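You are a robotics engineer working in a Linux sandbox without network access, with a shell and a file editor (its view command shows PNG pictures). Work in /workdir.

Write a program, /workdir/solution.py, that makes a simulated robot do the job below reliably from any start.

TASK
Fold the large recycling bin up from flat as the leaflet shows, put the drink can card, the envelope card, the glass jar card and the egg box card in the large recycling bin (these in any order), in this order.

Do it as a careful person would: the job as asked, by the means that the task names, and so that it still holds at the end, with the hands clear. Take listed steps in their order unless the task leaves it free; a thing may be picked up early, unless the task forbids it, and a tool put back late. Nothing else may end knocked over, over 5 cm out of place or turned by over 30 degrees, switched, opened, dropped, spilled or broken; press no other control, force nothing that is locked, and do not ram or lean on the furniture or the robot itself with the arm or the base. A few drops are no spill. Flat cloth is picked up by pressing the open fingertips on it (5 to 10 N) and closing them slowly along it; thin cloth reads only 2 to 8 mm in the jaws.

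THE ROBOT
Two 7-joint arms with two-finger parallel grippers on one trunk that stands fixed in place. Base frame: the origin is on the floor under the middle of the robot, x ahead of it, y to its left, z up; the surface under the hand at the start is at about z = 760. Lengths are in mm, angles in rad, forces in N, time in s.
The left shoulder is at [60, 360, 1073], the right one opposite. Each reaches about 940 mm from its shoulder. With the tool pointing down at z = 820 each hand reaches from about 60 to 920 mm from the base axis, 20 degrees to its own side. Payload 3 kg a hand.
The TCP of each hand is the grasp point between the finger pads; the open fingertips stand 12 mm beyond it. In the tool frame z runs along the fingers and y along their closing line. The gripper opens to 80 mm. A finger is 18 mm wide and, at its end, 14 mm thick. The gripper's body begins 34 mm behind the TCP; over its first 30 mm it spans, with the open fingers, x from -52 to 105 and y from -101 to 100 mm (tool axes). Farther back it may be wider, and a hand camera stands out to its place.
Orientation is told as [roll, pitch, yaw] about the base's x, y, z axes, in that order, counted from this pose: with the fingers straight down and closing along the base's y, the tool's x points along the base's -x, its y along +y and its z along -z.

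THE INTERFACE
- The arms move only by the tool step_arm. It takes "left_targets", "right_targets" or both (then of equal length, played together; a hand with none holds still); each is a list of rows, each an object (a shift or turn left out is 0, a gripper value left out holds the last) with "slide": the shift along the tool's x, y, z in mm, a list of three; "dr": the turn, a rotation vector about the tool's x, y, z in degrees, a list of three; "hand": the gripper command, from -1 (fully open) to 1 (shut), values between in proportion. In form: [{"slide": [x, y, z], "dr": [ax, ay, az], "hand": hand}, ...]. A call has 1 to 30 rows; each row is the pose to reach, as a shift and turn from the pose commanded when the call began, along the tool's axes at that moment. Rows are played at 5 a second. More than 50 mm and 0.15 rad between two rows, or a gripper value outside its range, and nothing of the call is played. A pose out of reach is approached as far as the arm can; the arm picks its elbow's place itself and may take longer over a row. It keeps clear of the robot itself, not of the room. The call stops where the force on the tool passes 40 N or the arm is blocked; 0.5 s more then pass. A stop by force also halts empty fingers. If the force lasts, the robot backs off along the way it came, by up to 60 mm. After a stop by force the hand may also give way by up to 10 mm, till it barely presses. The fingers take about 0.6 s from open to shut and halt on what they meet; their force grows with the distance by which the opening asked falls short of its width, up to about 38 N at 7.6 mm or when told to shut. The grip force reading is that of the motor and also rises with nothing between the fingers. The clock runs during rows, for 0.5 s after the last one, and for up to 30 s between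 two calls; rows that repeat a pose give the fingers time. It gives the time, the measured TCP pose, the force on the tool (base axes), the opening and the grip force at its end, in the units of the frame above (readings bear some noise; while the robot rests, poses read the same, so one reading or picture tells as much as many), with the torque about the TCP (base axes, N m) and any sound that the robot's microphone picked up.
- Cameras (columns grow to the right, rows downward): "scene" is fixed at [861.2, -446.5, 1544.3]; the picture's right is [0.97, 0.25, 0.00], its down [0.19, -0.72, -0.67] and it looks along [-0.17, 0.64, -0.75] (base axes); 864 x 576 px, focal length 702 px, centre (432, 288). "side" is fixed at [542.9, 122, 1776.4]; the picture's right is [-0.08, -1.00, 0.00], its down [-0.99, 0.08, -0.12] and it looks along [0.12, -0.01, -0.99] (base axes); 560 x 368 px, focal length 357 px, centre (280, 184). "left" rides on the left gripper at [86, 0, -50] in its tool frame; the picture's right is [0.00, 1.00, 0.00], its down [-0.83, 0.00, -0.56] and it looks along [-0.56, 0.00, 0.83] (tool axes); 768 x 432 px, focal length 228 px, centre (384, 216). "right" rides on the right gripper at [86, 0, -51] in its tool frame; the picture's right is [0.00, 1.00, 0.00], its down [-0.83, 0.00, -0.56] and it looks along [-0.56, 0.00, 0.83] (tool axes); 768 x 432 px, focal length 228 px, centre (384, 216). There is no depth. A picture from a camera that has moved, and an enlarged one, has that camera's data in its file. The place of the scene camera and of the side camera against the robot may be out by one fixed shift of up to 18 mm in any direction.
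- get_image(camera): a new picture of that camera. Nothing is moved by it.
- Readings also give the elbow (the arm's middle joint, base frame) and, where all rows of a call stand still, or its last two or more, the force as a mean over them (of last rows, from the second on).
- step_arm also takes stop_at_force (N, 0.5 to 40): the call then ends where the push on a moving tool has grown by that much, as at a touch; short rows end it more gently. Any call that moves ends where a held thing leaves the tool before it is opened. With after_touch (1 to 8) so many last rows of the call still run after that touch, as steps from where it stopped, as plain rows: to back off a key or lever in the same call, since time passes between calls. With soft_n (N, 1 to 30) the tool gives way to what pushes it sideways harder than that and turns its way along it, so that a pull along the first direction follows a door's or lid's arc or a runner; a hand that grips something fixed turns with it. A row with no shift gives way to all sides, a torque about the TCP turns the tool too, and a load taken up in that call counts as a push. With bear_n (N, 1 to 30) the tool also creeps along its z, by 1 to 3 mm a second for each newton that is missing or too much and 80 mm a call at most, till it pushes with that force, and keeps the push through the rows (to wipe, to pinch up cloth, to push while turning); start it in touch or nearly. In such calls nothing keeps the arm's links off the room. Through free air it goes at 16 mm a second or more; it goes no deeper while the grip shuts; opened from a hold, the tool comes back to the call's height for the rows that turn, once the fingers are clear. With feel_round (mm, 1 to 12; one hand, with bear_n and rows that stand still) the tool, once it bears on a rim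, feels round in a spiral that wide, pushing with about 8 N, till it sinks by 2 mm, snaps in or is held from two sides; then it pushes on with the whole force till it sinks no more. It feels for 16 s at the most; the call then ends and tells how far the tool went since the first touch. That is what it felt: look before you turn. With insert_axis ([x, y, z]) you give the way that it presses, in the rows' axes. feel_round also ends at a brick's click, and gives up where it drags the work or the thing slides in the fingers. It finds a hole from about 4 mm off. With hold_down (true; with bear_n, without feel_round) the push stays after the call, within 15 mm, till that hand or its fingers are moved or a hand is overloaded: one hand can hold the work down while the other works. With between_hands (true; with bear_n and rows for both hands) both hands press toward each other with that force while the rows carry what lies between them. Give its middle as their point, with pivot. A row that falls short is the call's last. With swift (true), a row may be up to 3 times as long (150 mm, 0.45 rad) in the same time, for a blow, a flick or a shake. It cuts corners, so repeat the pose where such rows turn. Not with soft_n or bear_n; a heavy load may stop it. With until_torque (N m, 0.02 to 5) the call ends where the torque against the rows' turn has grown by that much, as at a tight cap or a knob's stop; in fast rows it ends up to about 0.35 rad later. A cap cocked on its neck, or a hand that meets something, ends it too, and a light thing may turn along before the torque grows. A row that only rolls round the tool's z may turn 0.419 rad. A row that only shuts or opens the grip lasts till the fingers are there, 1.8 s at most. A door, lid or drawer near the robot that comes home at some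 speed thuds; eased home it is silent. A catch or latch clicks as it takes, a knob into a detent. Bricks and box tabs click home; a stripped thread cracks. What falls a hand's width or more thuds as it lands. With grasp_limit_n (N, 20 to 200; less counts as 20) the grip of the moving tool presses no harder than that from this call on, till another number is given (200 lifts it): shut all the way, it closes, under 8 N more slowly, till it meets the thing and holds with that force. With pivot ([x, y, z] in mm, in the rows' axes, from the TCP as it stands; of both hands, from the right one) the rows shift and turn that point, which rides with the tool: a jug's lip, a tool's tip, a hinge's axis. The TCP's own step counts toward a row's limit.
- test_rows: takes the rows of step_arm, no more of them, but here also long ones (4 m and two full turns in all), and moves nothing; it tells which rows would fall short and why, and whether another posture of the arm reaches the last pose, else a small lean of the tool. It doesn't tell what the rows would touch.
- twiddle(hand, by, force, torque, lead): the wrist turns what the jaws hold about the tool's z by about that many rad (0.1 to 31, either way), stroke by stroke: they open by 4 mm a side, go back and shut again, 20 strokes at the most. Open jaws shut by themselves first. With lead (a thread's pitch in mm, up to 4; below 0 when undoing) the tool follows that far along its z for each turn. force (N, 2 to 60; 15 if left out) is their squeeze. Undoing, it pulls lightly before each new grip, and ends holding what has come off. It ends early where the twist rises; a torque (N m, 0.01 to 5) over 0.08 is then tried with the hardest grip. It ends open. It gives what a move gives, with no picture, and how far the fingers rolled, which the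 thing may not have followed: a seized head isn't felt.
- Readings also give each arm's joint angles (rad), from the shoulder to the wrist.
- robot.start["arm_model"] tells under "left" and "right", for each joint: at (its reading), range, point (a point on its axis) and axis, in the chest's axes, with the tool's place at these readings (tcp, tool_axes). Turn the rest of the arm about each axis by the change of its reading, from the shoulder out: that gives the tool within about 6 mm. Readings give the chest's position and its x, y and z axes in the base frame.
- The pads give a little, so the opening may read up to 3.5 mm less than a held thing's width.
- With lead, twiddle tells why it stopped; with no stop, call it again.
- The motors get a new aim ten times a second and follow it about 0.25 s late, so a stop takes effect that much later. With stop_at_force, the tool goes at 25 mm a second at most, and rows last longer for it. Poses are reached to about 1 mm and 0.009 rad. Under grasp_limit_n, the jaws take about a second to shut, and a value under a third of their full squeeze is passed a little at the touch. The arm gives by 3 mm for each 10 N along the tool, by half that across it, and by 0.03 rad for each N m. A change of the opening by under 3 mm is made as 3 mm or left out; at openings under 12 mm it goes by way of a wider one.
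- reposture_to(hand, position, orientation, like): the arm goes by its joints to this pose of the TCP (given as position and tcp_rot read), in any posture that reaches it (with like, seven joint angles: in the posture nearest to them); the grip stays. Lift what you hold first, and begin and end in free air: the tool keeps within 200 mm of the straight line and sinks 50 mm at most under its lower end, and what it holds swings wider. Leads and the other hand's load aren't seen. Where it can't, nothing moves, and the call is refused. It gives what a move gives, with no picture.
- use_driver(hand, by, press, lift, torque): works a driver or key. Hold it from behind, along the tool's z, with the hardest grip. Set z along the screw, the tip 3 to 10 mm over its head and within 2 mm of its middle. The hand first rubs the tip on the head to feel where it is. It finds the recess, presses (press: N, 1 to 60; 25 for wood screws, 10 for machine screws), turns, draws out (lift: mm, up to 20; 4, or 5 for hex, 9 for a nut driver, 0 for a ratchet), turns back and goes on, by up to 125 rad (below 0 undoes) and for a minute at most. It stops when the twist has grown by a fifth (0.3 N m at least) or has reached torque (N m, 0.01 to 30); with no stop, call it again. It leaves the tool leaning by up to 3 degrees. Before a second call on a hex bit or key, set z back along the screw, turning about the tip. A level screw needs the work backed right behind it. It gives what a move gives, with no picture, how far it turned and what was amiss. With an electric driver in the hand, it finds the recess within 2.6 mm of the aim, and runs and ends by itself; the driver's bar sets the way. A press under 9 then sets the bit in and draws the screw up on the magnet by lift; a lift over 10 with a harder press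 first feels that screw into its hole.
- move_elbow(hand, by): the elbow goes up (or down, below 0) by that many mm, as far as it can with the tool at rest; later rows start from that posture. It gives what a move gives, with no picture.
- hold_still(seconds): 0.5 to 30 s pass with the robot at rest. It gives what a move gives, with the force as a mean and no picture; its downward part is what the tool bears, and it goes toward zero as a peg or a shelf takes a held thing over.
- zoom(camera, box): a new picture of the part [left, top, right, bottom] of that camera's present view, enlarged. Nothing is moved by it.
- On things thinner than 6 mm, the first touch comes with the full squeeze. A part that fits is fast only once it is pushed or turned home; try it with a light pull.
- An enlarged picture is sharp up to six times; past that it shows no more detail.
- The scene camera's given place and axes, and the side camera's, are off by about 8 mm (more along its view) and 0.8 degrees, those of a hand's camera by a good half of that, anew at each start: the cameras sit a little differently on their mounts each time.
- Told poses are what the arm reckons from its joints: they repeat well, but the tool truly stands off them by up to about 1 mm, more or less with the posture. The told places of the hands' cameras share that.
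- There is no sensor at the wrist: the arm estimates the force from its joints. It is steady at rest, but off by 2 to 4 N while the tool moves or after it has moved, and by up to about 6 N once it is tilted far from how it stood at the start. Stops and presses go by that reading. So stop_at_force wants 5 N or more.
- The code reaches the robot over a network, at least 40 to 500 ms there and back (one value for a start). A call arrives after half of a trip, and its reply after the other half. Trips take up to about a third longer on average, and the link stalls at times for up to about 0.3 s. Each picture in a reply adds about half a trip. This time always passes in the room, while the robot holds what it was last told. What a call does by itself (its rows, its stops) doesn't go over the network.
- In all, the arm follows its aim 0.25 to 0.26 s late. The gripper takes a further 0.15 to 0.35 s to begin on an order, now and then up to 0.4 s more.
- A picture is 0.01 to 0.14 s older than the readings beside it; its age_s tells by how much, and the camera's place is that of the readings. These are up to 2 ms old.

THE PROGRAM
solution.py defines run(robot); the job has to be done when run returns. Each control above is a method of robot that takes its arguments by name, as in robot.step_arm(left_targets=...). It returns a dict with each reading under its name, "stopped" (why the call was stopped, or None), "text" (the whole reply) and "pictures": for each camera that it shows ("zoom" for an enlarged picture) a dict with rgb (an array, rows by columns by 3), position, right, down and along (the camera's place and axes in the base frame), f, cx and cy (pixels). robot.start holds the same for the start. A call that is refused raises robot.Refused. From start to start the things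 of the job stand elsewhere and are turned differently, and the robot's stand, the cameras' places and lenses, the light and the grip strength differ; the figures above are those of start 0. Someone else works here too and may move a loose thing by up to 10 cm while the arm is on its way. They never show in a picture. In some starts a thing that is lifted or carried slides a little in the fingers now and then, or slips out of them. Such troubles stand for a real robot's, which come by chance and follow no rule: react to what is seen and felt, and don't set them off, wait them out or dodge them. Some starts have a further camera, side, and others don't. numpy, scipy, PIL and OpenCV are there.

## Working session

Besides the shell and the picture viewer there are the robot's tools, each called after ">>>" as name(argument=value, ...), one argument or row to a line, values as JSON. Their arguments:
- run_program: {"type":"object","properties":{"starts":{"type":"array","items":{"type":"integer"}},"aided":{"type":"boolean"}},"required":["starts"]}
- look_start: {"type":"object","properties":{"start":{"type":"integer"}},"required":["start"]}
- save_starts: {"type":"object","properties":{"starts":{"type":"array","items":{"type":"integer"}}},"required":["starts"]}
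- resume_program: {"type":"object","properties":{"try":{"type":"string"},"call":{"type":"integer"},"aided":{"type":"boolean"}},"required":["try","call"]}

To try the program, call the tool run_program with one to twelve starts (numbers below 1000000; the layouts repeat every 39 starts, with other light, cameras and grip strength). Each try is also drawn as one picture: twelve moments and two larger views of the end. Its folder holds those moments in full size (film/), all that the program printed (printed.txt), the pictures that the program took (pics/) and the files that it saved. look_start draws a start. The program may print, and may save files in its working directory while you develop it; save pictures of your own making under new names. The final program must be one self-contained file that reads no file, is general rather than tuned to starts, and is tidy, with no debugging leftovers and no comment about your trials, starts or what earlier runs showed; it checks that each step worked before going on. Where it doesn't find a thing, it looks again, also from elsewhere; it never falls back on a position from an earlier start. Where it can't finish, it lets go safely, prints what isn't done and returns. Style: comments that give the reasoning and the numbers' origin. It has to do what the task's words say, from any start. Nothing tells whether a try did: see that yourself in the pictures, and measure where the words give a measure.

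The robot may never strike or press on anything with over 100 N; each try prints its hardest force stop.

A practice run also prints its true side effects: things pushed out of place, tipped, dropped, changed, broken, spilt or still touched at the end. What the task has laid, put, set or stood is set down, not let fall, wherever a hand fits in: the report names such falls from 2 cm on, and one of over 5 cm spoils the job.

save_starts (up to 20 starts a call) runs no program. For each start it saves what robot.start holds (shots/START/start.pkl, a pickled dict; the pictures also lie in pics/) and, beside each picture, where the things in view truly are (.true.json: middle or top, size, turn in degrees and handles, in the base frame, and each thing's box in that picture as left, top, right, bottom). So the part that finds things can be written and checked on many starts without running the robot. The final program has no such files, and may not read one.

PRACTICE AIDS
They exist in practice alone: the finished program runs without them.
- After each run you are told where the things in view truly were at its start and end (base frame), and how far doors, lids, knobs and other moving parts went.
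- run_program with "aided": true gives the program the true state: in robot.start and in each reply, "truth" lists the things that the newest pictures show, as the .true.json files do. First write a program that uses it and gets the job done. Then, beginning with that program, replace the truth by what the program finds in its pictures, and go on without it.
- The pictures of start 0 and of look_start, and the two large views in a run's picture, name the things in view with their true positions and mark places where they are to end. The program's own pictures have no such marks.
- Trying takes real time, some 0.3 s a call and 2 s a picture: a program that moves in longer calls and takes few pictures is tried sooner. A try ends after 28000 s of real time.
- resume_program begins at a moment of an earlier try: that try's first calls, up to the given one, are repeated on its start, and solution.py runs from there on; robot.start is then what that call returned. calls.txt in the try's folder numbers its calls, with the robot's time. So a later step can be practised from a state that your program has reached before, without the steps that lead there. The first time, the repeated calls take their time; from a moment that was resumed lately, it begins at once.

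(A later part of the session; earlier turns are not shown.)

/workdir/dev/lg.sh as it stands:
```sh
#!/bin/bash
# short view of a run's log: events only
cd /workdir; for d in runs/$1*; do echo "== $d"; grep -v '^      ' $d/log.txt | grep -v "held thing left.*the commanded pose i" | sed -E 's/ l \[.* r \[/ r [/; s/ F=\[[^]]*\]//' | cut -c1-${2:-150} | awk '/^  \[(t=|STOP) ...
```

>>> run_program(
  starts=[11,16,38,22,24,18,29,34],
  aided=true,
)

```text
start 11: the program ran to its end; ended at 252 s after 127 calls; force stops 1, the hardest at 50 N; side effects: big bin back is still touched; picture: runs/049_start11/film.png
truly, at the start (base frame, mm): large recycling bin middle [520.0, 258.0, 761.0], turned 78.0 degrees; drink can card middle [619.0, -52.0, 786.0], turned 88.0 degrees; large recycling bin top [516.0, 259.0, 762.0], turned 78.0 degrees; envelope card middle [622.0, 40.0, 786.0], turned 88.0 degrees; glass jar card middle [564.0, -27.0, 786.0], turned 88.0 degrees; egg box card middle [567.0, 65.0, 786.0], turned 88.0 degrees; large recycling bin right front ear middle [616.0, 335.0, 761.0], turned to -0.0 degrees (shut 90.0, open 0.0); large recycling bin right wall top middle [548.0, 390.0, 761.0], turned to -0.0 degrees (shut 90.0, open 0.0); large recycling bin right outer wall middle [542.0, 360.0, 761.0], turned to 0.0 degrees (shut 90.0, open 0.0); large recycling bin right inner wall middle [555.0, 420.0, 761.0], turned to -0.0 degrees (shut 90.0, open 0.0); large recycling bin right back ear middle [464.0, 368.0, 761.0], turned to -0.0 degrees (shut 90.0, open 0.0); large recycling bin front wall middle [598.0, 241.0, 761.0], turned to -0.0 degrees (shut 90.0, open 0.0); tea bag card middle [621.0, -6.0, 786.0], turned 88.0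 degrees; glue tube card middle [566.0, 19.0, 786.0], turned 88.0 degrees; banana peel card middle [745.0, 325.0, 762.0], turned -59.0 degrees; large recycling bin back wall middle [442.0, 275.0, 761.0], turned to -0.0 degrees (shut 90.0, open 0.0)
truly, at the end (base frame, mm): large recycling bin middle [416.0, -569.0, 969.0], turned 0.0 degrees; drink can card middle [619.0, -52.0, 786.0], turned 88.0 degrees; large recycling bin top [417.0, -566.0, 971.0], turned 0.0 degrees; envelope card middle [622.0, 40.0, 786.0], turned 88.0 degrees; glass jar card middle [564.0, -27.0, 786.0], turned 88.0 degrees; egg box card middle [567.0, 65.0, 786.0], turned 88.0 degrees; large recycling bin left back ear middle [333.0, -516.0, 1030.0], turned to -13.1 degrees (shut 90.0, open 0.0); large recycling bin back wall middle [426.0, -520.0, 1010.0], turned to 74.3 degrees (shut 90.0, open 0.0); large recycling bin left outer wall middle [314.0, -570.0, 993.0], turned to 0.7 degrees (shut 90.0, open 0.0); large recycling bin left wall top middle [285.0, -570.0, 1001.0], turned to 1.2 degrees (shut 90.0, open 0.0); large recycling bin left front ear middle [326.0, -632.0, 1001.0], turned to -11.0 degrees (shut 90.0, open 0.0); large recycling bin left inner wall middle [256.0, -571.0, 1009.0], turned to 1.3 degrees (shut 90.0, open 0.0); large recycling bin front wall middle [419.0, -628.0, 982.0], turned to 87.0 degrees (shut 90.0, open 0.0); large recycling bin right back ear middle [497.0, -542.0, 992.0], turned to 89.2 degrees (shut 90.0, open 0.0); large recycling bin right front ear middle [492.0, -606.0, 970.0], turned to 89.4 degrees (shut 90.0, open 0.0); large recycling bin right outer wall middle [513.0, -575.0, 968.0], turned to 49.7 degrees (shut 90.0, open 0.0)
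truly, parts that move: large recycling bin right front ear turns from 90 (shut) to 0 (open) degrees: -0 at the start, -28.4 to 172.1 on the way, 89.4 at the end; large recycling bin right wall top turns from 90 (shut) to 0 (open) degrees: -0 at the start, -0 to 103.7 on the way, 21.5 at the end; large recycling bin right outer wall turns from 90 (shut) to 0 (open) degrees: 0 at the start, 0 to 90.4 on the way, 49.7 at the end; large recycling bin right inner wall turns from 90 (shut) to 0 (open) degrees: -0 at the start, -0 to 102.5 on the way, 54.1 at the end; large recycling bin right back ear turns from 90 (shut) to 0 (open) degrees: -0 at the start, -28.6 to 172.1 on the way, 89.2 at the end; large recycling bin front wall turns from 90 (shut) to 0 (open) degrees: -0 at the start, -0 to 153.9 on the way, 87 at the end; large recycling bin back wall turns from 90 (shut) to 0 (open) degrees: -0 at the start, -0 to 154 on the way, 74.3 at the end; large recycling bin left front ear turns from 90 (shut) to 0 (open) degrees: -0 at the start, -28.4 to 1.4 on the way, -11 at the end
Not done: I have lost sight of the bin

start 16: the program ran to its end; ended at 310 s after 163 calls; force stops 5, the hardest at 75 N; side effects: none; picture: runs/049_start16/film.png
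truly, at the start (base frame, mm): large recycling bin middle [722.0, 261.0, 761.0], turned -29.0 degrees; drink can card middle [680.0, 16.0, 786.0], turned -100.0 degrees; large recycling bin top [724.0, 264.0, 762.0], turned -29.0 degrees; envelope card middle [664.0, -74.0, 786.0], turned -100.0 degrees; glass jar card middle [731.0, -16.0, 786.0], turned -100.0 degrees; egg box card middle [716.0, -106.0, 786.0], turned -100.0 degrees; sweet wrapper card middle [656.0, -120.0, 786.0], turned -100.0 degrees; large recycling bin left front ear middle [600.0, 239.0, 761.0], turned to -0.0 degrees (shut 90.0, open 0.0); large recycling bin left inner wall middle [577.0, 341.0, 761.0], turned to 0.0 degrees (shut 90.0, open 0.0); glue tube card middle [723.0, -61.0, 786.0], turned -100.0 degrees; large recycling bin left wall top middle [604.0, 327.0, 761.0], turned to -0.0 degrees (shut 90.0, open 0.0); large recycling bin left outer wall middle [630.0, 312.0, 761.0], turned to -0.0 degrees (shut 90.0, open 0.0); card holder middle [696.0, -56.0, 769.0], turned -100.0 degrees; tea bag card middle [672.0, -29.0, 786.0], turned -100.0 degrees; large recycling bin front wall middle [683.0, 191.0, 761.0], turned to -0.0 degrees (shut 90.0, open 0.0); large recycling bin left back ear middle [676.0, 375.0, 761.0], turned to -0.0 degrees (shut 90.0, open 0.0)
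truly, at the end (base frame, mm): large recycling bin middle [674.0, 286.0, 761.0], turned -93.0 degrees; drink can card middle [680.0, 16.0, 786.0], turned -100.0 degrees; large recycling bin top [678.0, 285.0, 762.0], turned -93.0 degrees; envelope card middle [664.0, -74.0, 786.0], turned -100.0 degrees; glass jar card middle [731.0, -16.0, 786.0], turned -100.0 degrees; egg box card middle [716.0, -106.0, 786.0], turned -100.0 degrees; large recycling bin left inner wall middle [679.0, 375.0, 819.0], turned to 56.4 degrees (shut 90.0, open 0.0); large recycling bin left wall top middle [681.0, 401.0, 804.0], turned to 51.7 degrees (shut 90.0, open 0.0); large recycling bin left front ear middle [650.0, 360.0, 788.0], turned to 91.2 degrees (shut 90.0, open 0.0); large recycling bin front wall middle [623.0, 288.0, 790.0], turned to 90.0 degrees (shut 90.0, open 0.0); large recycling bin left outer wall middle [680.0, 381.0, 782.0], turned to 45.7 degrees (shut 90.0, open 0.0)
truly, parts that move: large recycling bin left front ear turns from 90 (shut) to 0 (open) degrees: -0 at the start, -27.5 to 172.1 on the way, 91.2 at the end; large recycling bin left inner wall turns from 90 (shut) to 0 (open) degrees: 0 at the start, 0 to 107.6 on the way, 56.4 at the end; large recycling bin left wall top turns from 90 (shut) to 0 (open) degrees: -0 at the start, -0 to 103.3 on the way, 51.7 at the end; large recycling bin left outer wall turns from 90 (shut) to 0 (open) degrees: -0 at the start, -0 to 90.4 on the way, 45.7 at the end; large recycling bin front wall turns from 90 (shut) to 0 (open) degrees: -0 at the start, -0 to 153 on the way, 90 at the end; large recycling bin left back ear turns from 90 (shut) to 0 (open) degrees: -0 at the start, -29.6 to 172.1 on the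 way, 90 at the end; large recycling bin back wall turns from 90 (shut) to 0 (open) degrees: -0 at the start, -0 to 154.2 on the way, 87.6 at the end; large recycling bin right front ear turns from 90 (shut) to 0 (open) degrees: 0 at the start, -27.5 to 0.2 on the way, -11.7 at the end
Not done: I can't move the bin by its end wall

start 38: the program ran to its end; ended at 463 s after 252 calls; force stops 0; side effects: none; picture: runs/049_start38/film.png
truly, at the start (base frame, mm): large recycling bin middle [584.0, 306.0, 762.0], turned -175.0 degrees; drink can card middle [568.0, -230.0, 786.0], turned 55.0 degrees; large recycling bin top [584.0, 302.0, 763.0], turned -175.0 degrees; envelope card middle [621.0, -155.0, 786.0], turned 55.0 degrees; glass jar card middle [536.0, -179.0, 786.0], turned 55.0 degrees; egg box card middle [589.0, -104.0, 786.0], turned 55.0 degrees; large recycling bin right outer wall middle [480.0, 298.0, 761.0], turned to 0.4 degrees (shut 90.0, open 0.0); large recycling bin right wall top middle [449.0, 295.0, 761.0], turned to 0.2 degrees (shut 90.0, open 0.0); large recycling bin right inner wall middle [419.0, 293.0, 761.0], turned to 0.2 degrees (shut 90.0, open 0.0); large recycling bin right back ear middle [495.0, 221.0, 761.0], turned to 0.2 degrees (shut 90.0, open 0.0); large recycling bin right front ear middle [482.0, 376.0, 761.0], turned to 0.5 degrees (shut 90.0, open 0.0); large recycling bin back wall middle [590.0, 227.0, 762.0], turned to -0.0 degrees (shut 90.0, open 0.0); large recycling bin front wall middle [577.0, 385.0, 762.0], turned to 0.0 degrees (shut 90.0, open 0.0); glue tube card middle [563.0, -141.0, 786.0], turned 55.0 degrees; tea bag card middle [595.0, -193.0, 786.0], turned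 55.0 degrees; card holder middle [585.0, -158.0, 769.0], turned 55.0 degrees
truly, at the end (base frame, mm): 
truly, parts that move: large recycling bin right outer wall turns from 90 (shut) to 0 (open) degrees: 0.4 at the start, -0.1 to 90.5 on the way, 89.5 at the end; large recycling bin right wall top turns from 90 (shut) to 0 (open) degrees: 0.2 at the start, -0.9 to 103.2 on the way, 93 at the end; large recycling bin right inner wall turns from 90 (shut) to 0 (open) degrees: 0.2 at the start, 0.1 to 101.2 on the way, 86.3 at the end; large recycling bin right back ear turns from 90 (shut) to 0 (open) degrees: 0.2 at the start, -33 to 172.1 on the way, 89.4 at the end; large recycling bin right front ear turns from 90 (shut) to 0 (open) degrees: 0.5 at the start, -32 to 172.1 on the way, 89.4 at the end; large recycling bin back wall turns from 90 (shut) to 0 (open) degrees: -0 at the start, -0 to 155 on the way, 90.2 at the end; large recycling bin front wall turns from 90 (shut) to 0 (open) degrees: 0 at the start, 0 to 154.7 on the way, 89.7 at the end; large recycling bin left outer wall turns from 90 (shut) to 0 (open) degrees: 0.9 at the start, 0 to 90.4 on the way, 89.5 at the end

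start 22: the program ran to its end; ended at 448 s after 243 calls; force stops 0; side effects: none; picture: runs/049_start22/film.png
truly, at the start (base frame, mm): large recycling bin middle [747.0, 343.0, 762.0], turned -46.0 degrees; drink can card middle [672.0, -23.0, 786.0], turned -88.0 degrees; large recycling bin top [750.0, 346.0, 763.0], turned -46.0 degrees; envelope card middle [675.0, -115.0, 786.0], turned -88.0 degrees; glass jar card middle [729.0, -44.0, 786.0], turned -88.0 degrees; egg box card middle [732.0, -136.0, 786.0], turned -88.0 degrees; sweet wrapper card middle [676.0, -161.0, 786.0], turned -88.0 degrees; tea bag card middle [674.0, -69.0, 786.0], turned -88.0 degrees; glue tube card middle [730.0, -90.0, 786.0], turned -88.0 degrees; card holder middle [702.0, -91.0, 769.0], turned -88.0 degrees; large recycling bin left front ear middle [625.0, 358.0, 761.0], turned to 0.1 degrees (shut 90.0, open 0.0); large recycling bin front wall middle [689.0, 288.0, 762.0], turned to 0.0 degrees (shut 90.0, open 0.0); large recycling bin left wall top middle [654.0, 441.0, 762.0], turned to 0.0 degrees (shut 90.0, open 0.0); large recycling bin left outer wall middle [675.0, 418.0, 762.0], turned to -0.0 degrees (shut 90.0, open 0.0); large recycling bin left inner wall middle [633.0, 462.0, 762.0], turned to 0.0 degrees (shut 90.0, open 0.0); large recycling bin right front ear middle [757.0, 220.0, 762.0], turned to -0.0 degrees (shut 90.0, open 0.0)
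truly, at the end (base frame, mm): large recycling bin middle [597.0, 171.0, 761.0], turned 90.0 degrees; drink can card middle [615.0, 196.0, 763.0], turned 0.0 degrees; large recycling bin top [593.0, 171.0, 762.0], turned 90.0 degrees; envelope card middle [614.0, 144.0, 763.0], turned 0.0 degrees; glass jar card middle [579.0, 198.0, 763.0], turned 0.0 degrees; egg box card middle [578.0, 143.0, 763.0], turned 0.0 degrees; large recycling bin right wall top middle [597.0, 245.0, 818.0], turned to 93.0 degrees (shut 90.0, open 0.0); large recycling bin right back ear middle [568.0, 245.0, 788.0], turned to 89.4 degrees (shut 90.0, open 0.0); large recycling bin right outer wall middle [597.0, 247.0, 790.0], turned to 89.5 degrees (shut 90.0, open 0.0); large recycling bin right inner wall middle [597.0, 242.0, 790.0], turned to 86.3 degrees (shut 90.0, open 0.0)
truly, parts that move: large recycling bin left front ear turns from 90 (shut) to 0 (open) degrees: 0.1 at the start, -27.5 to 172 on the way, 89.4 at the end; large recycling bin front wall turns from 90 (shut) to 0 (open) degrees: 0 at the start, 0 to 153.6 on the way, 90.1 at the end; large recycling bin left wall top turns from 90 (shut) to 0 (open) degrees: 0 at the start, 0 to 103.7 on the way, 91.4 at the end; large recycling bin left outer wall turns from 90 (shut) to 0 (open) degrees: -0 at the start, -0 to 90.4 on the way, 89.5 at the end; large recycling bin left inner wall turns from 90 (shut) to 0 (open) degrees: 0 at the start, 0 to 92.3 on the way, 87.9 at the end; large recycling bin right front ear turns from 90 (shut) to 0 (open) degrees: -0 at the start, -27.5 to 172 on the way, 89.4 at the end; large recycling bin left back ear turns from 90 (shut) to 0 (open) degrees: -0 at the start, -27.5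 to 172 on the way, 89.4 at the end; large recycling bin right outer wall turns from 90 (shut) to 0 (open) degrees: -0.1 at the start, -0.1 to 90.4 on the way, 89.5 at the end

start 24: the program ran to its end; ended at 463 s after 236 calls; force stops 0; side effects: none; picture: runs/049_start24/film.png
truly, at the start (base frame, mm): large recycling bin middle [519.0, 224.0, 761.0], turned 78.0 degrees; drink can card middle [544.0, -178.0, 786.0], turned 108.0 degrees; large recycling bin top [515.0, 225.0, 762.0], turned 78.0 degrees; envelope card middle [516.0, -91.0, 786.0], turned 108.0 degrees; glass jar card middle [483.0, -173.0, 786.0], turned 108.0 degrees; egg box card middle [455.0, -86.0, 786.0], turned 108.0 degrees; tea bag card middle [530.0, -134.0, 786.0], turned 108.0 degrees; glue tube card middle [469.0, -129.0, 786.0], turned 108.0 degrees; card holder middle [496.0, -121.0, 769.0], turned 108.0 degrees; large recycling bin right front ear middle [615.0, 302.0, 761.0], turned to -0.0 degrees (shut 90.0, open 0.0); large recycling bin front wall middle [597.0, 208.0, 761.0], turned to -0.0 degrees (shut 90.0, open 0.0); large recycling bin right outer wall middle [541.0, 327.0, 761.0], turned to 0.0 degrees (shut 90.0, open 0.0); banana peel card middle [745.0, 225.0, 762.0], turned -59.0 degrees; large recycling bin right wall top middle [547.0, 357.0, 761.0], turned to -0.0 degrees (shut 90.0, open 0.0); sweet wrapper card middle [502.0, -47.0, 786.0], turned 108.0 degrees; large recycling bin right inner wall middle [553.0, 386.0, 761.0], turned to -0.0 degrees (shut 90.0, open 0.0)
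truly, at the end (base frame, mm): 
truly, parts that move: large recycling bin right front ear turns from 90 (shut) to 0 (open) degrees: -0 at the start, -28.4 to 172.1 on the way, 89.4 at the end; large recycling bin front wall turns from 90 (shut) to 0 (open) degrees: -0 at the start, -0 to 153.9 on the way, 89.9 at the end; large recycling bin right outer wall turns from 90 (shut) to 0 (open) degrees: 0 at the start, 0 to 90.4 on the way, 89.5 at the end; large recycling bin right wall top turns from 90 (shut) to 0 (open) degrees: -0 at the start, -0 to 103.5 on the way, 94.4 at the end; large recycling bin right inner wall turns from 90 (shut) to 0 (open) degrees: -0 at the start, -0 to 105.3 on the way, 84.8 at the end; large recycling bin right back ear turns from 90 (shut) to 0 (open) degrees: -0 at the start, -31.7 to 172.1 on the way, 89.4 at the end; large recycling bin back wall turns from 90 (shut) to 0 (open) degrees: -0 at the start, -0 to 154.6 on the way, 89.6 at the end; large recycling bin left back ear turns from 90 (shut) to 0 (open) degrees: 0 at the start, -31.7 to 172.1 on the way, 89.4 at the end

start 18: the program ran to its end; ended at 500 s after 227 calls; force stops 0; side effects: none; picture: runs/049_start18/film.png
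truly, at the start (base frame, mm): large recycling bin middle [730.0, 256.0, 761.0], turned -86.0 degrees; drink can card middle [698.0, -217.0, 786.0], turned -36.0 degrees; large recycling bin top [734.0, 256.0, 762.0], turned -86.0 degrees; envelope card middle [772.0, -270.0, 786.0], turned -36.0 degrees; glass jar card middle [749.0, -185.0, 786.0], turned -36.0 degrees; egg box card middle [824.0, -238.0, 786.0], turned -36.0 degrees; tea bag card middle [735.0, -243.0, 786.0], turned -36.0 degrees; large recycling bin front wall middle [651.0, 251.0, 761.0], turned to -0.0 degrees (shut 90.0, open 0.0); glue tube card middle [786.0, -211.0, 786.0], turned -36.0 degrees; large recycling bin right front ear middle [659.0, 156.0, 761.0], turned to -0.0 degrees (shut 90.0, open 0.0); card holder middle [770.0, -234.0, 769.0], turned -36.0 degrees; sweet wrapper card middle [810.0, -297.0, 786.0], turned -36.0 degrees; large recycling bin left front ear middle [646.0, 346.0, 761.0], turned to -0.0 degrees (shut 90.0, open 0.0); large recycling bin right outer wall middle [737.0, 152.0, 761.0], turned to 0.0 degrees (shut 90.0, open 0.0); large recycling bin right wall top middle [739.0, 121.0, 761.0], turned to -0.0 degrees (shut 90.0, open 0.0); large recycling bin right inner wall middle [741.0, 91.0, 761.0], turned to -0.0 degrees (shut 90.0, open 0.0)
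truly, at the end (base frame, mm): 
truly, parts that move: large recycling bin front wall turns from 90 (shut) to 0 (open) degrees: -0 at the start, -0 to 153 on the way, 89.9 at the end; large recycling bin right front ear turns from 90 (shut) to 0 (open) degrees: -0 at the start, -27.5 to 172.1 on the way, 89.4 at the end; large recycling bin left front ear turns from 90 (shut) to 0 (open) degrees: -0 at the start, -27.5 to 172.1 on the way, 89.4 at the end; large recycling bin right outer wall turns from 90 (shut) to 0 (open) degrees: 0 at the start, -0.1 to 90.4 on the way, 89.5 at the end; large recycling bin right wall top turns from 90 (shut) to 0 (open) degrees: -0 at the start, -0.9 to 103.6 on the way, 93.2 at the end; large recycling bin right inner wall turns from 90 (shut) to 0 (open) degrees: -0 at the start, -0 to 106.5 on the way, 86.1 at the end; large recycling bin left outer wall turns from 90 (shut) to 0 (open) degrees: 0 at the start, 0 to 90.5 on the way, 89.5 at the end; large recycling bin left wall top turns from 90 (shut) to 0 (open) degrees: -0 at the start, -0 to 103.4 on the way, 93.2 at the end

start 29: the program ran to its end; ended at 516 s after 212 calls; force stops 1, the hardest at 44 N; side effects: card banana peel was pushed out of place; picture: runs/049_start29/film.png
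truly, at the start (base frame, mm): large recycling bin middle [659.0, 117.0, 762.0], turned -175.0 degrees; drink can card middle [575.0, -252.0, 786.0], turned -95.0 degrees; large recycling bin top [659.0, 113.0, 763.0], turned -175.0 degrees; envelope card middle [568.0, -344.0, 786.0], turned -95.0 degrees; glass jar card middle [629.0, -280.0, 786.0], turned -95.0 degrees; egg box card middle [622.0, -371.0, 786.0], turned -95.0 degrees; tea bag card middle [571.0, -298.0, 786.0], turned -95.0 degrees; sweet wrapper card middle [564.0, -390.0, 786.0], turned -95.0 degrees; glue tube card middle [625.0, -325.0, 786.0], turned -95.0 degrees; card holder middle [598.0, -323.0, 769.0], turned -95.0 degrees; large recycling bin right inner wall middle [494.0, 102.0, 761.0], turned to 0.1 degrees (shut 90.0, open 0.0); large recycling bin right wall top middle [524.0, 105.0, 761.0], turned to 0.2 degrees (shut 90.0, open 0.0); large recycling bin right outer wall middle [555.0, 108.0, 761.0], turned to 0.6 degrees (shut 90.0, open 0.0); large recycling bin right back ear middle [570.0, 31.0, 761.0], turned to 0.2 degrees (shut 90.0, open 0.0); large recycling bin right front ear middle [557.0, 186.0, 761.0], turned to 0.2 degrees (shut 90.0, open 0.0); large recycling bin back wall middle [666.0, 37.0, 762.0], turned to -0.0 degrees (shut 90.0, open 0.0)
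truly, at the end (base frame, mm): large recycling bin middle [507.0, 175.0, 761.0], turned 91.0 degrees; drink can card middle [575.0, -252.0, 786.0], turned -95.0 degrees; large recycling bin top [503.0, 175.0, 762.0], turned 91.0 degrees; envelope card middle [568.0, -344.0, 786.0], turned -95.0 degrees; glass jar card middle [629.0, -280.0, 786.0], turned -95.0 degrees; egg box card middle [622.0, -371.0, 786.0], turned -95.0 degrees; sweet wrapper card middle [564.0, -390.0, 786.0], turned -95.0 degrees; large recycling bin right wall top middle [506.0, 249.0, 818.0], turned to 95.9 degrees (shut 90.0, open 0.0); banana peel card middle [470.0, 273.0, 761.0], turned -17.0 degrees; large recycling bin right back ear middle [477.0, 248.0, 788.0], turned to 89.4 degrees (shut 90.0, open 0.0); large recycling bin right outer wall middle [505.0, 251.0, 790.0], turned to 89.6 degrees (shut 90.0, open 0.0); tea bag card middle [571.0, -298.0, 786.0], turned -95.0 degrees; large recycling bin right inner wall middle [506.0, 246.0, 790.0], turned to 83.3 degrees (shut 90.0, open 0.0); large recycling bin right front ear middle [535.0, 250.0, 788.0], turned to 89.4 degrees (shut 90.0, open 0.0); card holder middle [598.0, -323.0, 769.0], turned -95.0 degrees; glue tube card middle [625.0, -325.0, 786.0], turned -95.0 degrees
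truly, parts that move: large recycling bin right inner wall turns from 90 (shut) to 0 (open) degrees: 0.1 at the start, 0.1 to 102.8 on the way, 83.3 at the end; large recycling bin right wall top turns from 90 (shut) to 0 (open) degrees: 0.2 at the start, -1 to 101.8 on the way, 95.9 at the end; large recycling bin right outer wall turns from 90 (shut) to 0 (open) degrees: 0.6 at the start, -0.1 to 90.4 on the way, 89.6 at the end; large recycling bin right back ear turns from 90 (shut) to 0 (open) degrees: 0.2 at the start, -27.5 to 172.1 on the way, 89.4 at the end; large recycling bin right front ear turns from 90 (shut) to 0 (open) degrees: 0.2 at the start, -32.7 to 172 on the way, 89.4 at the end; large recycling bin back wall turns from 90 (shut) to 0 (open) degrees: -0 at the start, -0 to 153.6 on the way, 90.1 at the end; large recycling bin front wall turns from 90 (shut) to 0 (open) degrees: -0 at the start, -0 to 154.8 on the way, 89.6 at the end; large recycling bin left front ear turns from 90 (shut) to 0 (open) degrees: -0 at the start, -32.7 to 172.1 on the way, 89.4 at the end
Not done: I can't make out the four cards

start 34: the program ran to its end; ended at 554 s after 280 calls; force stops 1, the hardest at 43 N; side effects: none; picture: runs/049_start34/film.png
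truly, at the start (base frame, mm): large recycling bin middle [632.0, 364.0, 761.0], turned -73.0 degrees; drink can card middle [517.0, -155.0, 786.0], turned 22.0 degrees; large recycling bin top [636.0, 366.0, 762.0], turned -73.0 degrees; envelope card middle [602.0, -120.0, 786.0], turned 22.0 degrees; glass jar card middle [517.0, -94.0, 786.0], turned 22.0 degrees; egg box card middle [603.0, -59.0, 786.0], turned 22.0 degrees; tea bag card middle [560.0, -137.0, 786.0], turned 22.0 degrees; glue tube card middle [560.0, -77.0, 786.0], turned 22.0 degrees; card holder middle [571.0, -103.0, 769.0], turned 22.0 degrees; sweet wrapper card middle [645.0, -102.0, 786.0], turned 22.0 degrees; large recycling bin front wall middle [556.0, 341.0, 761.0], turned to -0.0 degrees (shut 90.0, open 0.0); large recycling bin right front ear middle [585.0, 250.0, 761.0], turned to -0.0 degrees (shut 90.0, open 0.0); large recycling bin left front ear middle [529.0, 433.0, 761.0], turned to 0.0 degrees (shut 90.0, open 0.0); large recycling bin right outer wall middle [662.0, 264.0, 761.0], turned to -0.1 degrees (shut 90.0, open 0.0); large recycling bin left outer wall middle [601.0, 464.0, 761.0], turned to -0.0 degrees (shut 90.0, open 0.0); large recycling bin right wall top middle [671.0, 235.0, 761.0], turned to 0.0 degrees (shut 90.0, open 0.0)
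truly, at the end (base frame, mm): large recycling bin middle [490.0, 247.0, 761.0], turned 99.0 degrees; drink can card middle [508.0, 299.0, 763.0], turned -174.0 degrees; large recycling bin top [486.0, 246.0, 762.0], turned 99.0 degrees; envelope card middle [516.0, 219.0, 763.0], turned -173.0 degrees; glass jar card middle [470.0, 271.0, 763.0], turned -171.0 degrees; egg box card middle [478.0, 217.0, 763.0], turned -171.0 degrees; large recycling bin right inner wall middle [475.0, 339.0, 823.0], turned to 4.2 degrees (shut 90.0, open 0.0); large recycling bin right wall top middle [472.0, 360.0, 803.0], turned to 88.6 degrees (shut 90.0, open 0.0); large recycling bin right outer wall middle [475.0, 342.0, 781.0], turned to 44.2 degrees (shut 90.0, open 0.0); large recycling bin right back ear middle [450.0, 315.0, 787.0], turned to 89.3 degrees (shut 90.0, open 0.0); large recycling bin right front ear middle [508.0, 326.0, 788.0], turned to 85.1 degrees (shut 90.0, open 0.0); large recycling bin back wall middle [440.0, 239.0, 790.0], turned to 90.9 degrees (shut 90.0, open 0.0); large recycling bin front wall middle [541.0, 255.0, 790.0], turned to 88.3 degrees (shut 90.0, open 0.0); large recycling bin left wall top middle [501.0, 174.0, 818.0], turned to 90.0 degrees (shut 90.0, open 0.0); large recycling bin left back ear middle [473.0, 170.0, 787.0], turned to 89.5 degrees (shut 90.0, open 0.0); large recycling bin left inner wall middle [500.0, 177.0, 790.0], turned to 89.3 degrees (shut 90.0, open 0.0)
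truly, parts that move: large recycling bin front wall turns from 90 (shut) to 0 (open) degrees: -0 at the start, -0 to 154.3 on the way, 88.3 at the end; large recycling bin right front ear turns from 90 (shut) to 0 (open) degrees: -0 at the start, -30.1 to 172.1 on the way, 85.1 at the end; large recycling bin left front ear turns from 90 (shut) to 0 (open) degrees: 0 at the start, -30.2 to 172.1 on the way, 89.4 at the end; large recycling bin right outer wall turns from 90 (shut) to 0 (open) degrees: -0.1 at the start, -0.2 to 90.4 on the way, 44.2 at the end; large recycling bin left outer wall turns from 90 (shut) to 0 (open) degrees: -0 at the start, -0 to 90.5 on the way, 89.5 at the end; large recycling bin right wall top turns from 90 (shut) to 0 (open) degrees: 0 at the start, -0.9 to 155 on the way, 88.6 at the end; large recycling bin right inner wall turns from 90 (shut) to 0 (open) degrees: 0 at the start, -47.2 to 107.5 on the way, 4.2 at the end; large recycling bin back wall turns from 90 (shut) to 0 (open) degrees: 0 at the start, 0 to 153.5 on the way, 90.9 at the end
```

```bash
cd /workdir; for s in 11 16; do echo == $s; awk '/^gripped/{f=1} f' runs/049_start$s/log.txt | cut -c1-210 | tail -n +7 | head -48; done
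```

```text
== 11
ear True t=162 l [524.4 480.7 910.1] F=[-0.3 -0.5 -2.2] w=79.9 r [469.4 312.5 805.3] F=[ 2.5 -1.   0.2] w=1.7
      x=521.6 y=371.1 yaw=88.6 wall+=90.5 ear++=90.0 ear-+=-13.0 wall-=87.5 ear+-=90.0 ear--=-13.0 agree 0.77 
      true [522.0, 370.0, 761.0] 88.0 0 bw=90 fw=87 lbe=-13 lfe=-12 rbe=91 rfe=91
tipped t=172 l [523.9 481.9 910.6] F=[ 0.   0.1 -2.4] w=79.9 r [469.6 312.4 805.1] F=[ 1.  -0.6  1.7] w=29.7
      x=521.9 y=371.8 yaw=88.9 wall+=90.4 ear++=90.0 ear-+=-13.0 outer+=15.6 wall-=87.6 ear+-=90.0 ear--=-13.0 agree 0.84 
      true [522.0, 371.0, 761.0] 89.0 0 bw=90 fw=87 lbe=-13 lfe=-12 rbe=91 rfe=91
gripped t=177 l [523.7 480.9 910.3] F=[-0.8  0.4 -2.2] w=79.9 r [468.5 313.5 804.9] F=[ 1.  -0.7  0.4] w=1.7
      x=520.7 y=372.9 yaw=88.9 wall+=90.5 ear++=90.0 ear-+=-13.0 outer+=15.6 wall-=87.7 ear+-=90.0 ear--=-13.0 agree 0.78 
      true [521.0, 372.0, 761.0] 89.0 0 bw=90 fw=87 lbe=-13 lfe=-12 rbe=91 rfe=91
  [STOP t=194 stopped in row 4 (left hand): the held thing left the tool; the commanded pose i]
end False t=198 l [522.9 445.9 785.8] F=[-5.3 -4.6 23.1] w=11.6 r [467.9 315.  805.4] F=[3.7 5.4 0.9] w=1.7
      x=520.7 y=372.9 yaw=88.9 wall+=90.5 ear++=90.0 ear-+=-13.0 outer+=15.6 wall-=87.7 ear+-=90.0 ear--=-13.0 agree 0.78 
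      true [520.0, 374.0, 761.0] 89.0 0 bw=90 fw=87 lbe=-13 rbe=89 rfe=89 riw=101 row=89 rwt=76
beyond 0.00
shut True t=205 l [522.6 482.8 910.1] F=[-0.4 -3.2 -0.4] w=79.9 r [468.2 313.6 805. ] F=[ 0.5 -0.6  0.6] w=1.7
      x=520.9 y=372.4 yaw=88.9 wall+=92.5 ear++=90.0 ear-+=-13.0 outer+=90.0 top+=94.0 inner+=85.0 wall-=87.7 ear+-=90.0 ear--=-13.0 agree 0.78 
      true [521.0, 372.0, 761.0] 89.0 0 bw=90 fw=87 lbe=-13 lfe=-12 riw=102 row=90 rwt=74
  [STOP t=224 stopped in row 5 (left hand): the force on the tool passed its limit at 50 N (th]
  [STOP t=228 stopped in row 3 (left hand): the held thing left the tool; the commanded pose i]
end None t=229 l [521.9 434.4 905.8] F=[-0.1  0.8  0.1] w=39.6 r [468.6 314.9 811.5] F=[ 0.9 -0.8  0.2] w=1.7
      x=519.8 y=372.4 yaw=88.9 wall+=92.6 ear++=90.0 ear-+=-13.0 outer+=90.0 top+=94.0 inner+=85.0 wall-=87.7 ear+-=90.0 ear--=-13.0 agree 0.78 
      true [521.0, 381.0, 781.0] 89.0 12 bw=90 lbe=-12 lfe=-12 low=7 lwt=2 rbe=89 rfe=89 riw=54 row=51 rwt=21
== 16
ear True t=181 l [675.  422.9 910.3] F=[-0.5  0.4 -1.1] w=80.1 r [618.4 255.3 805.1] F=[ 0.5 -0.9  2.4] w=1.5
      x=670.2 y=313.3 yaw=87.8 wall+=93.0 ear++=90.0 ear-+=-13.0 wall-=87.8 ear+-=90.0 ear--=-13.0 agree 0.72 
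      true [671.0, 312.0, 761.0] -92.0 0 bw=87 fw=90 lbe=90 lfe=91 rbe=-13 rfe=-12
tipped t=190 l [673.7 423.5 910.6] F=[-1.8  1.2 -1.3] w=80.1 r [617.9 255.  804.4] F=[ 0.6 -3.5  3.6] w=29.7
      x=669.2 y=313.2 yaw=87.8 wall+=91.2 ear++=90.0 ear-+=-13.0 outer+=14.7 wall-=88.2 ear+-=90.0 ear--=-13.0 agree 0.77 
      true [670.0, 312.0, 761.0] -92.0 0 bw=87 fw=90 lbe=89 lfe=90 rbe=-13 rfe=-12
gripped t=194 l [673.7 422.9 910.4] F=[-2.2  0.  -0.6] w=80.1 r [615.2 255.8 805.3] F=[1.  0.1 2.6] w=1.5
      x=667.5 y=313.5 yaw=87.1 wall+=92.9 ear++=90.0 ear-+=-13.0 outer+=15.2 wall-=87.9 ear+-=90.0 ear--=-13.0 agree 0.73 
      true [668.0, 312.0, 761.0] -92.0 0 bw=87 fw=90 lbe=89 lfe=90 rbe=-13 rfe=-12
  [STOP t=210 stopped in row 4 (left hand): the held thing left the tool; the commanded pose i]
  [STOP t=212 stopped in row 5 (right hand): the force on the tool passed its limit at 40 N (t]
end None t=215 l [671.6 387.4 875.9] F=[-2.5 -0.6 -1.1] w=36.3 r [614.9 257.  805.5] F=[-2.  -1.2  2.6] w=1.5
      x=667.5 y=313.5 yaw=87.1 wall+=92.9 ear++=90.0 ear-+=-13.0 outer+=15.2 wall-=87.9 ear+-=90.0 ear--=-13.0 agree 0.73 
      true [667.0, 313.0, 761.0] -92.0 0 fw=90 lbe=89 lfe=89 liw=56 low=51 lwt=55 rbe=-13 rfe=-12
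beyond 0.00
shut True t=220 l [673.3 423.1 908.9] F=[-2.1  0.5 -0.4] w=79.6 r [614.9 256.8 805.7] F=[ 0.5 -1.8  1.6] w=1.5
      x=667.8 y=328.1 yaw=87.6 wall+=92.9 ear++=90.0 ear-+=-13.0 outer+=90.0 top+=94.0 inner+=85.0 wall-=90.4 ear+-=90.0 ear--=-13.0 agree 0.60 
      true [667.0, 313.0, 761.0] -92.0 0 bw=87 fw=90 liw=56 low=51 lwt=55 rbe=-13 rfe=-12
end None t=243 l [660.5 375.9 908.5] F=[-1.   1.4 -1.3] w=37.2 r [611.6 250.  804.5] F=[ 1.3 -0.7  3.8] w=1.5
      x=660.9 y=315.6 yaw=89.7 wall+=93.2 ear++=90.0 ear-+=-13.0 outer+=90.0 top+=94.0 inner+=85.0 wall-=90.3 ear+-=90.0 ear--=-13.0 agree 0.57 
      true [662.0, 295.0, 761.0] -90.0 0 bw=88 fw=90 lbe=90 lfe=91 liw=56 lwt=47 rbe=-13 rfe=-12
beyond 0.00
shut True t=250 l [661.3 426.2 950.7] F=[-1.5  1.1 -1.5] w=80.1 r [611.6 249.8 804.9] F=[ 0.9 -0.9  4.8] w=1.5
      x=661.4 y=310.8 yaw=89.4 wall+=92.6 ear++=90.0 ear-+=-13.0 outer+=90.0 top+=94.0 inner+=85.0 wall-=91.0 ear+-=90.0 ear--=-13.0 agree 0.57 
      true [662.0, 295.0, 761.0] -90.0 0 bw=88 fw=90 lfe=91 liw=56 lwt=47 rbe=-13 rfe=-12
  [STOP t=259 stopped in row 5 (left hand): the force on the tool passed its limit at 46 N (th]
  [STOP t=271 stopped in row 6 (left hand): the force on the tool passed its limit at 53 N (th]
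  [STOP t=283 stopped in row 5 (left hand): the force on the tool passed its limit at 52 N (th]
  [STOP t=295 stopped in row 5 (left hand): the force on the tool passed its limit at 75 N (th]
```

```bash
cd /workdir; dev/lg.sh 049_start29 100;  dev/lg.sh 049_start34 100; grep -h "beyond" runs/049*/log.txt | tr '\n' ' '
```

```text
== runs/049_start29
survey 431 750 t=17; t=17 x=660.9 y=116.9 yaw=5.0 -> drag [-134.5   -0.     0. ]; t=32 x=543.7 y=116.8 yaw=5.5 -> swing 50.0; t=49 x=509.3 y=172.3 yaw=54.0 -> drag [56.8 -5.9  0. ]; t=60 x=540.5 y=167.9 yaw=53.3 -> swing 36.74945835733069; t=76 x=494.4 y=176.1 yaw=87.9 -> drag [29.8  9.4  0. ]; held t=115; wall+ t=142; wall- t=168; fork t=187; gripped t=195; ear True t=210; ear True t=225; tipped t=236; gripped t=242;   [heard click t=268]; end True t=268; beyond 0.00; shut True t=275; turned t=305; gripped t=313; 
  [STOP t=321 stopped in row 15 (left hand): the force on the tool passed its limit at 44 N (t]
ear None t=326; ear True t=340; ear True t=356; tipped t=367; gripped t=374;   [heard click t=400]; end True t=400; beyond 0.00; shut True t=408; brought t=419; share 0.16 share 0.02 share 0.15 share 0.00 share 0.17 share 0.00 share 0.06 share 0.00 share 0.00 s; 
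Not done: I can't make out the four cards
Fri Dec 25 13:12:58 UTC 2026
== runs/049_start34
survey 431 751 t=13; t=13 x=632.1 y=363.5 yaw=106.9 -> drag [-106.   -0.    0.]; t=25 x=542.7 y=363.2 yaw=104.4 -> drag [ -12.3 -141.8    0. ]; t=37 x=536.9 y=249.7 yaw=105.5 -> swing -15.497280550400973; held t=72; wall+ t=98; wall- t=122; fork t=140; gripped t=148; ear True t=161; ear True t=173; tipped t=184; gripped t=188;   [heard click t=211]; end True t=211; beyond 0.00; shut True t=218; turned t=243; gripped t=250; ear True t=263; ear True t=276; tipped t=286; gripped t=290; end False t=313; beyond 0.00; shut True t=320; 
  [STOP t=355 stopped in row 5 (left hand): the force on the tool passed its limit at 43 N (th]
end None t=360; beyond 0.00; shut True t=370; 
  [t=393 left hand out of reach, approached as far as the arm can: row 1 (row 1: the arm can't take 
brought t=401; share 0.00 share 0.00 share 0.00 share 0.00 share 0.00 share 0.00 share 0.00 share 0.17 share 0.02 s; laid True 1.26 t=457; taken True t=471; laid True 2.08 t=487; taken True t=500; laid True 3.30 t=516; taken True t=530; laid True 4.18 t=546; 
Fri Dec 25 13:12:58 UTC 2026
beyond 0.00 beyond 0.00 beyond 0.00 beyond 0.00 beyond 0.00 beyond 0.00 beyond 0.00 beyond 0.00 beyond 0.00 beyond 0.00 beyond 0.00 beyond 0.00 beyond 0.00 beyond 0.00 beyond 0.00 beyond 0.00 
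```

```bash
cd /workdir; awk '/^tipped t=286/{f=1} f' runs/049_start34/log.txt | cut -c1-230 | head -26; for f in runs/049*/log.txt; do echo $f; grep -A2 "^end " $f | grep -v "^--" | awk 'NR%3==1{print substr($0,1,140)} NR%3==2{printf "   seen %s %s %s ",$1,$2,$3} NR%3==0{print}' | cut -c1-200; done
```

```text
tipped t=286 l [514.8 350.3 909.6] F=[-0.7  0.3 -0.6] w=80.1 r [462.7 191.1 804.8] F=[ 0.4 -1.6 -1. ] w=29.7
      x=514.4 y=241.2 yaw=89.4 wall-=91.2 ear--=90.0 ear+-=90.0 outer-=90.0 top-=94.0 inner-=85.0 wall+=90.8 ear-+=90.0 ear++=90.0 outer+=16.6 agree 0.91 
      true [514.0, 242.0, 761.0] 89.0 0 bw=90 fw=90 lbe=90 lfe=90 liw=85 low=90 lwt=94 rbe=91 rfe=91
gripped t=290 l [515.8 350.9 910.6] F=[-0.8 -1.1 -2.1] w=80.1 r [462.2 191.8 805.9] F=[ 0.4  0.3 -2.7] w=1.7
      x=513.9 y=241.2 yaw=89.3 wall-=91.3 ear--=90.0 ear+-=90.0 outer-=90.0 top-=94.0 inner-=85.0 wall+=90.4 ear-+=90.0 ear++=90.0 outer+=16.5 agree 0.87 
      true [514.0, 242.0, 761.0] 89.0 0 bw=90 fw=90 lbe=90 lfe=90 liw=85 low=90 lwt=94 rbe=91 rfe=91
  [STOP t=308 stopped in row 1 (left hand): the held thing left the tool; the commanded pose i]
end False t=313 l [515.5 314.1 785.9] F=[-6.2  2.5 21.2] w=12.0 r [461.1 191.5 806.2] F=[ 2.2 -2.2 -0.7] w=1.4
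      x=513.9 y=241.2 yaw=89.3 wall-=91.3 ear--=90.0 ear+-=90.0 outer-=90.0 top-=94.0 inner-=85.0 wall+=90.4 ear-+=90.0 ear++=90.0 outer+=16.5 agree 0.87 
      true [513.0, 241.0, 761.0] 89.0 0 bw=90 lbe=89 liw=85 low=90 lwt=94 rbe=90 rfe=90 riw=105 row=90 rwt=74
beyond 0.00
shut True t=320 l [515.9 351.1 909.3] F=[ 0.5 -1.1 -0.1] w=79.5 r [461.3 191.9 806. ] F=[-0.1 -1.  -0.3] w=1.7
      x=514.4 y=251.0 yaw=89.5 wall-=93.0 ear--=90.0 ear+-=90.0 outer-=90.0 top-=94.0 inner-=85.0 wall+=90.9 ear-+=90.0 ear++=90.0 outer+=90.0 top+=94.0 inner+=85.0 agree 0.57 
      true [513.0, 242.0, 761.0] 90.0 0 bw=90 fw=89 lbe=89 lfe=89 liw=85 low=90 lwt=94 riw=59 row=51 rwt=54
  [STOP t=355 stopped in row 5 (left hand): the force on the tool passed its limit at 43 N (th]
  [STOP t=359 stopped in row 3 (left hand): the held thing left the tool; the commanded pose i]
end None t=360 l [516.5 327.8 899.8] F=[-0.4 -0.7 -1.6] w=37.8 r [462.1 202.5 808.6] F=[ 0.8 -0.6 -1.8] w=1.7
      x=513.9 y=260.4 yaw=88.7 wall-=92.8 ear--=90.0 ear+-=90.0 outer-=90.0 top-=94.0 inner-=85.0 wall+=91.4 ear-+=90.0 ear++=90.0 outer+=90.0 top+=94.0 inner+=85.0 agree 0.58 
      true [514.0, 251.0, 771.0] 89.0 7 bw=91 lbe=90 lfe=89 liw=85 low=90 lwt=94 rfe=90 riw=46 row=51 rwt=39
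beyond 0.00
shut True t=370 l [516.8 370.7 990.5] F=[ 0.1 -1.7 -0.9] w=80.1 r [462.3 202.4 808.6] F=[ 0.2 -1.5 -1.1] w=1.7
      x=524.2 y=246.1 yaw=88.0 wall-=98.7 ear--=90.0 ear+-=90.0 outer-=90.0 top-=94.0 inner-=85.0 wall+=80.7 ear-+=90.0 ear++=90.0 outer+=90.0 top+=94.0 inner+=85.0 agree 0.63 
      true [514.0, 251.0, 771.0] 89.0 7 bw=91 fw=89 lbe=90 lfe=89 liw=85 low=90 lwt=94 rbe=89 rfe=90 riw=46
  [t=393 left hand out of reach, approached as far as the arm can: row 1 (row 1: the arm can't take that pose from this posture; short by 0.0 mm and 0.052 rad)]
brought t=401 l [500.8 355.2 990.8] F=[-0.1  0.2 -0.7] w=79.5 r [ 370.3 -520.5 1039.3] F=[0.6 1.1 0. ] w=35.6
      x=494.4 y=248.5 yaw=96.1 wall-=99.8 ear--=90.0 ear+-=90.0 outer-=90.0 top-=94.0 inner-=85.0 wall+=89.1 ear-+=90.0 ear++=90.0 outer+=90.0 top+=94.0 inner+=85.0 agree 0.58 
runs/049_start11/log.txt
end False t=198 l [522.9 445.9 785.8] F=[-5.3 -4.6 23.1] w=11.6 r [467.9 315.  805.4] F=[3.7 5.4 0.9] w=1.7
   seen x=520.7 y=372.9 yaw=88.9       true [520.0, 374.0, 761.0] 89.0 0 bw=90 fw=87 lbe=-13 rbe=89 rfe=89 riw=101 row=89 rwt=76
end None t=229 l [521.9 434.4 905.8] F=[-0.1  0.8  0.1] w=39.6 r [468.6 314.9 811.5] F=[ 0.9 -0.8  0.2] w=1.7
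   seen x=519.8 y=372.4 yaw=88.9       true [521.0, 381.0, 781.0] 89.0 12 bw=90 lbe=-12 lfe=-12 low=7 lwt=2 rbe=89 rfe=89 riw=54 row=51 rwt=21
runs/049_start16/log.txt
end None t=215 l [671.6 387.4 875.9] F=[-2.5 -0.6 -1.1] w=36.3 r [614.9 257.  805.5] F=[-2.  -1.2  2.6] w=1.5
   seen x=667.5 y=313.5 yaw=87.1       true [667.0, 313.0, 761.0] -92.0 0 fw=90 lbe=89 lfe=89 liw=56 low=51 lwt=55 rbe=-13 rfe=-12
end None t=243 l [660.5 375.9 908.5] F=[-1.   1.4 -1.3] w=37.2 r [611.6 250.  804.5] F=[ 1.3 -0.7  3.8] w=1.5
   seen x=660.9 y=315.6 yaw=89.7       true [662.0, 295.0, 761.0] -90.0 0 bw=88 fw=90 lbe=90 lfe=91 liw=56 lwt=47 rbe=-13 rfe=-12
runs/049_start18/log.txt
end True t=205 l [664.  310.9 784.1] F=[-0.6  2.9 15.9] w=12.1 r [617.8 175.5 805.2] F=[-0.1  0.2  1.5] w=1.6
   seen x=666.6 y=237.9 yaw=92.8       true [666.0, 239.0, 761.0] -87.0 0 bw=87 fw=90 lbe=91 lfe=91 liw=86 low=90 lwt=94 rfe=-11
end True t=319 l [663.6 311.8 784.2] F=[ 2.2 -1.3 10.5] w=12.1 r [611.2 188.2 805.5] F=[ 1.   4.3 -0.2] w=1.6
   seen x=662.8 y=238.2 yaw=90.0       true [663.0, 239.0, 761.0] 90.0 0 bw=90 lbe=89 liw=86 low=90 lwt=93 rbe=89 rfe=89 riw=86 row=90 rwt=94
runs/049_start22/log.txt
end True t=205 l [617.  325.4 784.3] F=[ 3.5  0.7 14.3] w=12.4 r [570.8 189.3 804.7] F=[ 1.1  3.4 -0.1] w=1.8
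   seen x=619.3 y=251.4 yaw=92.5       true [619.0, 251.0, 761.0] -88.0 0 bw=88 fw=90 lbe=89 lfe=89 liw=88 low=90 lwt=92 rfe=-12
end True t=299 l [618.4 330.7 784.3] F=[-0.4  1.6 11.7] w=12.4 r [564.  208.6 805.2] F=[2.7 2.1 1.1] w=1.8
   seen x=616.3 y=257.9 yaw=89.1       true [616.0, 258.0, 761.0] 89.0 0 bw=90 lbe=89 liw=88 low=90 lwt=91 rbe=90 rfe=90 riw=86 row=90 rwt=93
runs/049_start24/log.txt
end True t=193 l [519.3 309.1 784.5] F=[-1.8 -0.3 15.4] w=12.0 r [464.4 177.6 804.3] F=[-0.5  3.8  1.5] w=1.8
   seen x=517.0 y=236.2 yaw=88.6       true [516.0, 236.0, 761.0] 89.0 0 bw=90 fw=88 lbe=-14 rbe=89 rfe=89 riw=82 row=90 rwt=97
end True t=297 l [520.3 316.3 784.5] F=[-0.7 -1.2 16.7] w=12.0 r [468.8 193.1 805.2] F=[-1.4  0.9  1.6] w=1.5
   seen x=519.5 y=243.3 yaw=90.2       true [520.0, 243.0, 761.0] -90.0 0 fw=90 lbe=89 lfe=89 liw=85 low=90 lwt=94 rfe=89 riw=85 row=90 rwt=94
runs/049_start29/log.txt
end True t=268 l [526.3 254.9 784.8] F=[-3.4 -2.3 14.6] w=12.1 r [466.  123.8 805. ] F=[ 2.  -1.7  1.5] w=1.8
   seen x=521.5 y=182.1 yaw=87.1       true [520.0, 181.0, 761.0] -93.0 0 bw=87 fw=90 lbe=89 lfe=89 liw=85 low=90 lwt=94 rfe=-15
end True t=400 l [506.4 248.5 784.2] F=[-3.7 -2.2 18.4] w=12.1 r [457.5 126.1 804.3] F=[ 1.2 -0.4  1.9] w=1.8
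   seen x=508.3 y=176.0 yaw=91.5       true [508.0, 175.0, 761.0] 91.0 0 bw=90 lbe=89 liw=85 low=90 lwt=94 rbe=90 rfe=89 riw=83 row=90 rwt=96
runs/049_start34/log.txt
end True t=211 l [511.3 314.3 784.3] F=[-1.6 -1.5 16.2] w=12.0 r [459.7 181.  806.2] F=[ 1.3 -1.  -0.4] w=1.4
   seen x=511.0 y=241.5 yaw=90.1       true [511.0, 241.0, 761.0] -90.0 0 bw=88 fw=90 lbe=89 lfe=89 liw=82 low=90 lwt=97 rfe=-14
end False t=313 l [515.5 314.1 785.9] F=[-6.2  2.5 21.2] w=12.0 r [461.1 191.5 806.2] F=[ 2.2 -2.2 -0.7] w=1.4
   seen x=513.9 y=241.2 yaw=89.3       true [513.0, 241.0, 761.0] 89.0 0 bw=90 lbe=89 liw=85 low=90 lwt=94 rbe=90 rfe=90 riw=105 row=90 rwt=74
end None t=360 l [516.5 327.8 899.8] F=[-0.4 -0.7 -1.6] w=37.8 r [462.1 202.5 808.6] F=[ 0.8 -0.6 -1.8] w=1.7
   seen x=513.9 y=260.4 yaw=88.7       true [514.0, 251.0, 771.0] 89.0 7 bw=91 lbe=90 lfe=89 liw=85 low=90 lwt=94 rfe=90 riw=46 row=51 rwt=39
runs/049_start38/log.txt
end True t=229 l [531.1 299.  784.7] F=[-1.1  0.5 16.2] w=12.0 r [469.5 170.7 805.3] F=[ 0.4  0.5 -0.3] w=1.5
   seen x=524.7 y=226.1 yaw=85.6       true [526.0, 226.0, 761.0] -95.0 0 bw=88 fw=90 lbe=90 lfe=90 liw=83 low=90 lwt=96 rfe=-14
end True t=322 l [522.  297.8 784.6] F=[-2.6  3.6 19.3] w=12.3 r [469.1 175.4 805.8] F=[-0.9 -1.2 -1.2] w=1.5
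   seen x=520.9 y=225.3 yaw=89.7       true [521.0, 226.0, 761.0] 90.0 0 bw=90 lbe=89 liw=84 low=90 lwt=95 rbe=90 rfe=90 riw=86 row=90 rwt=93
```

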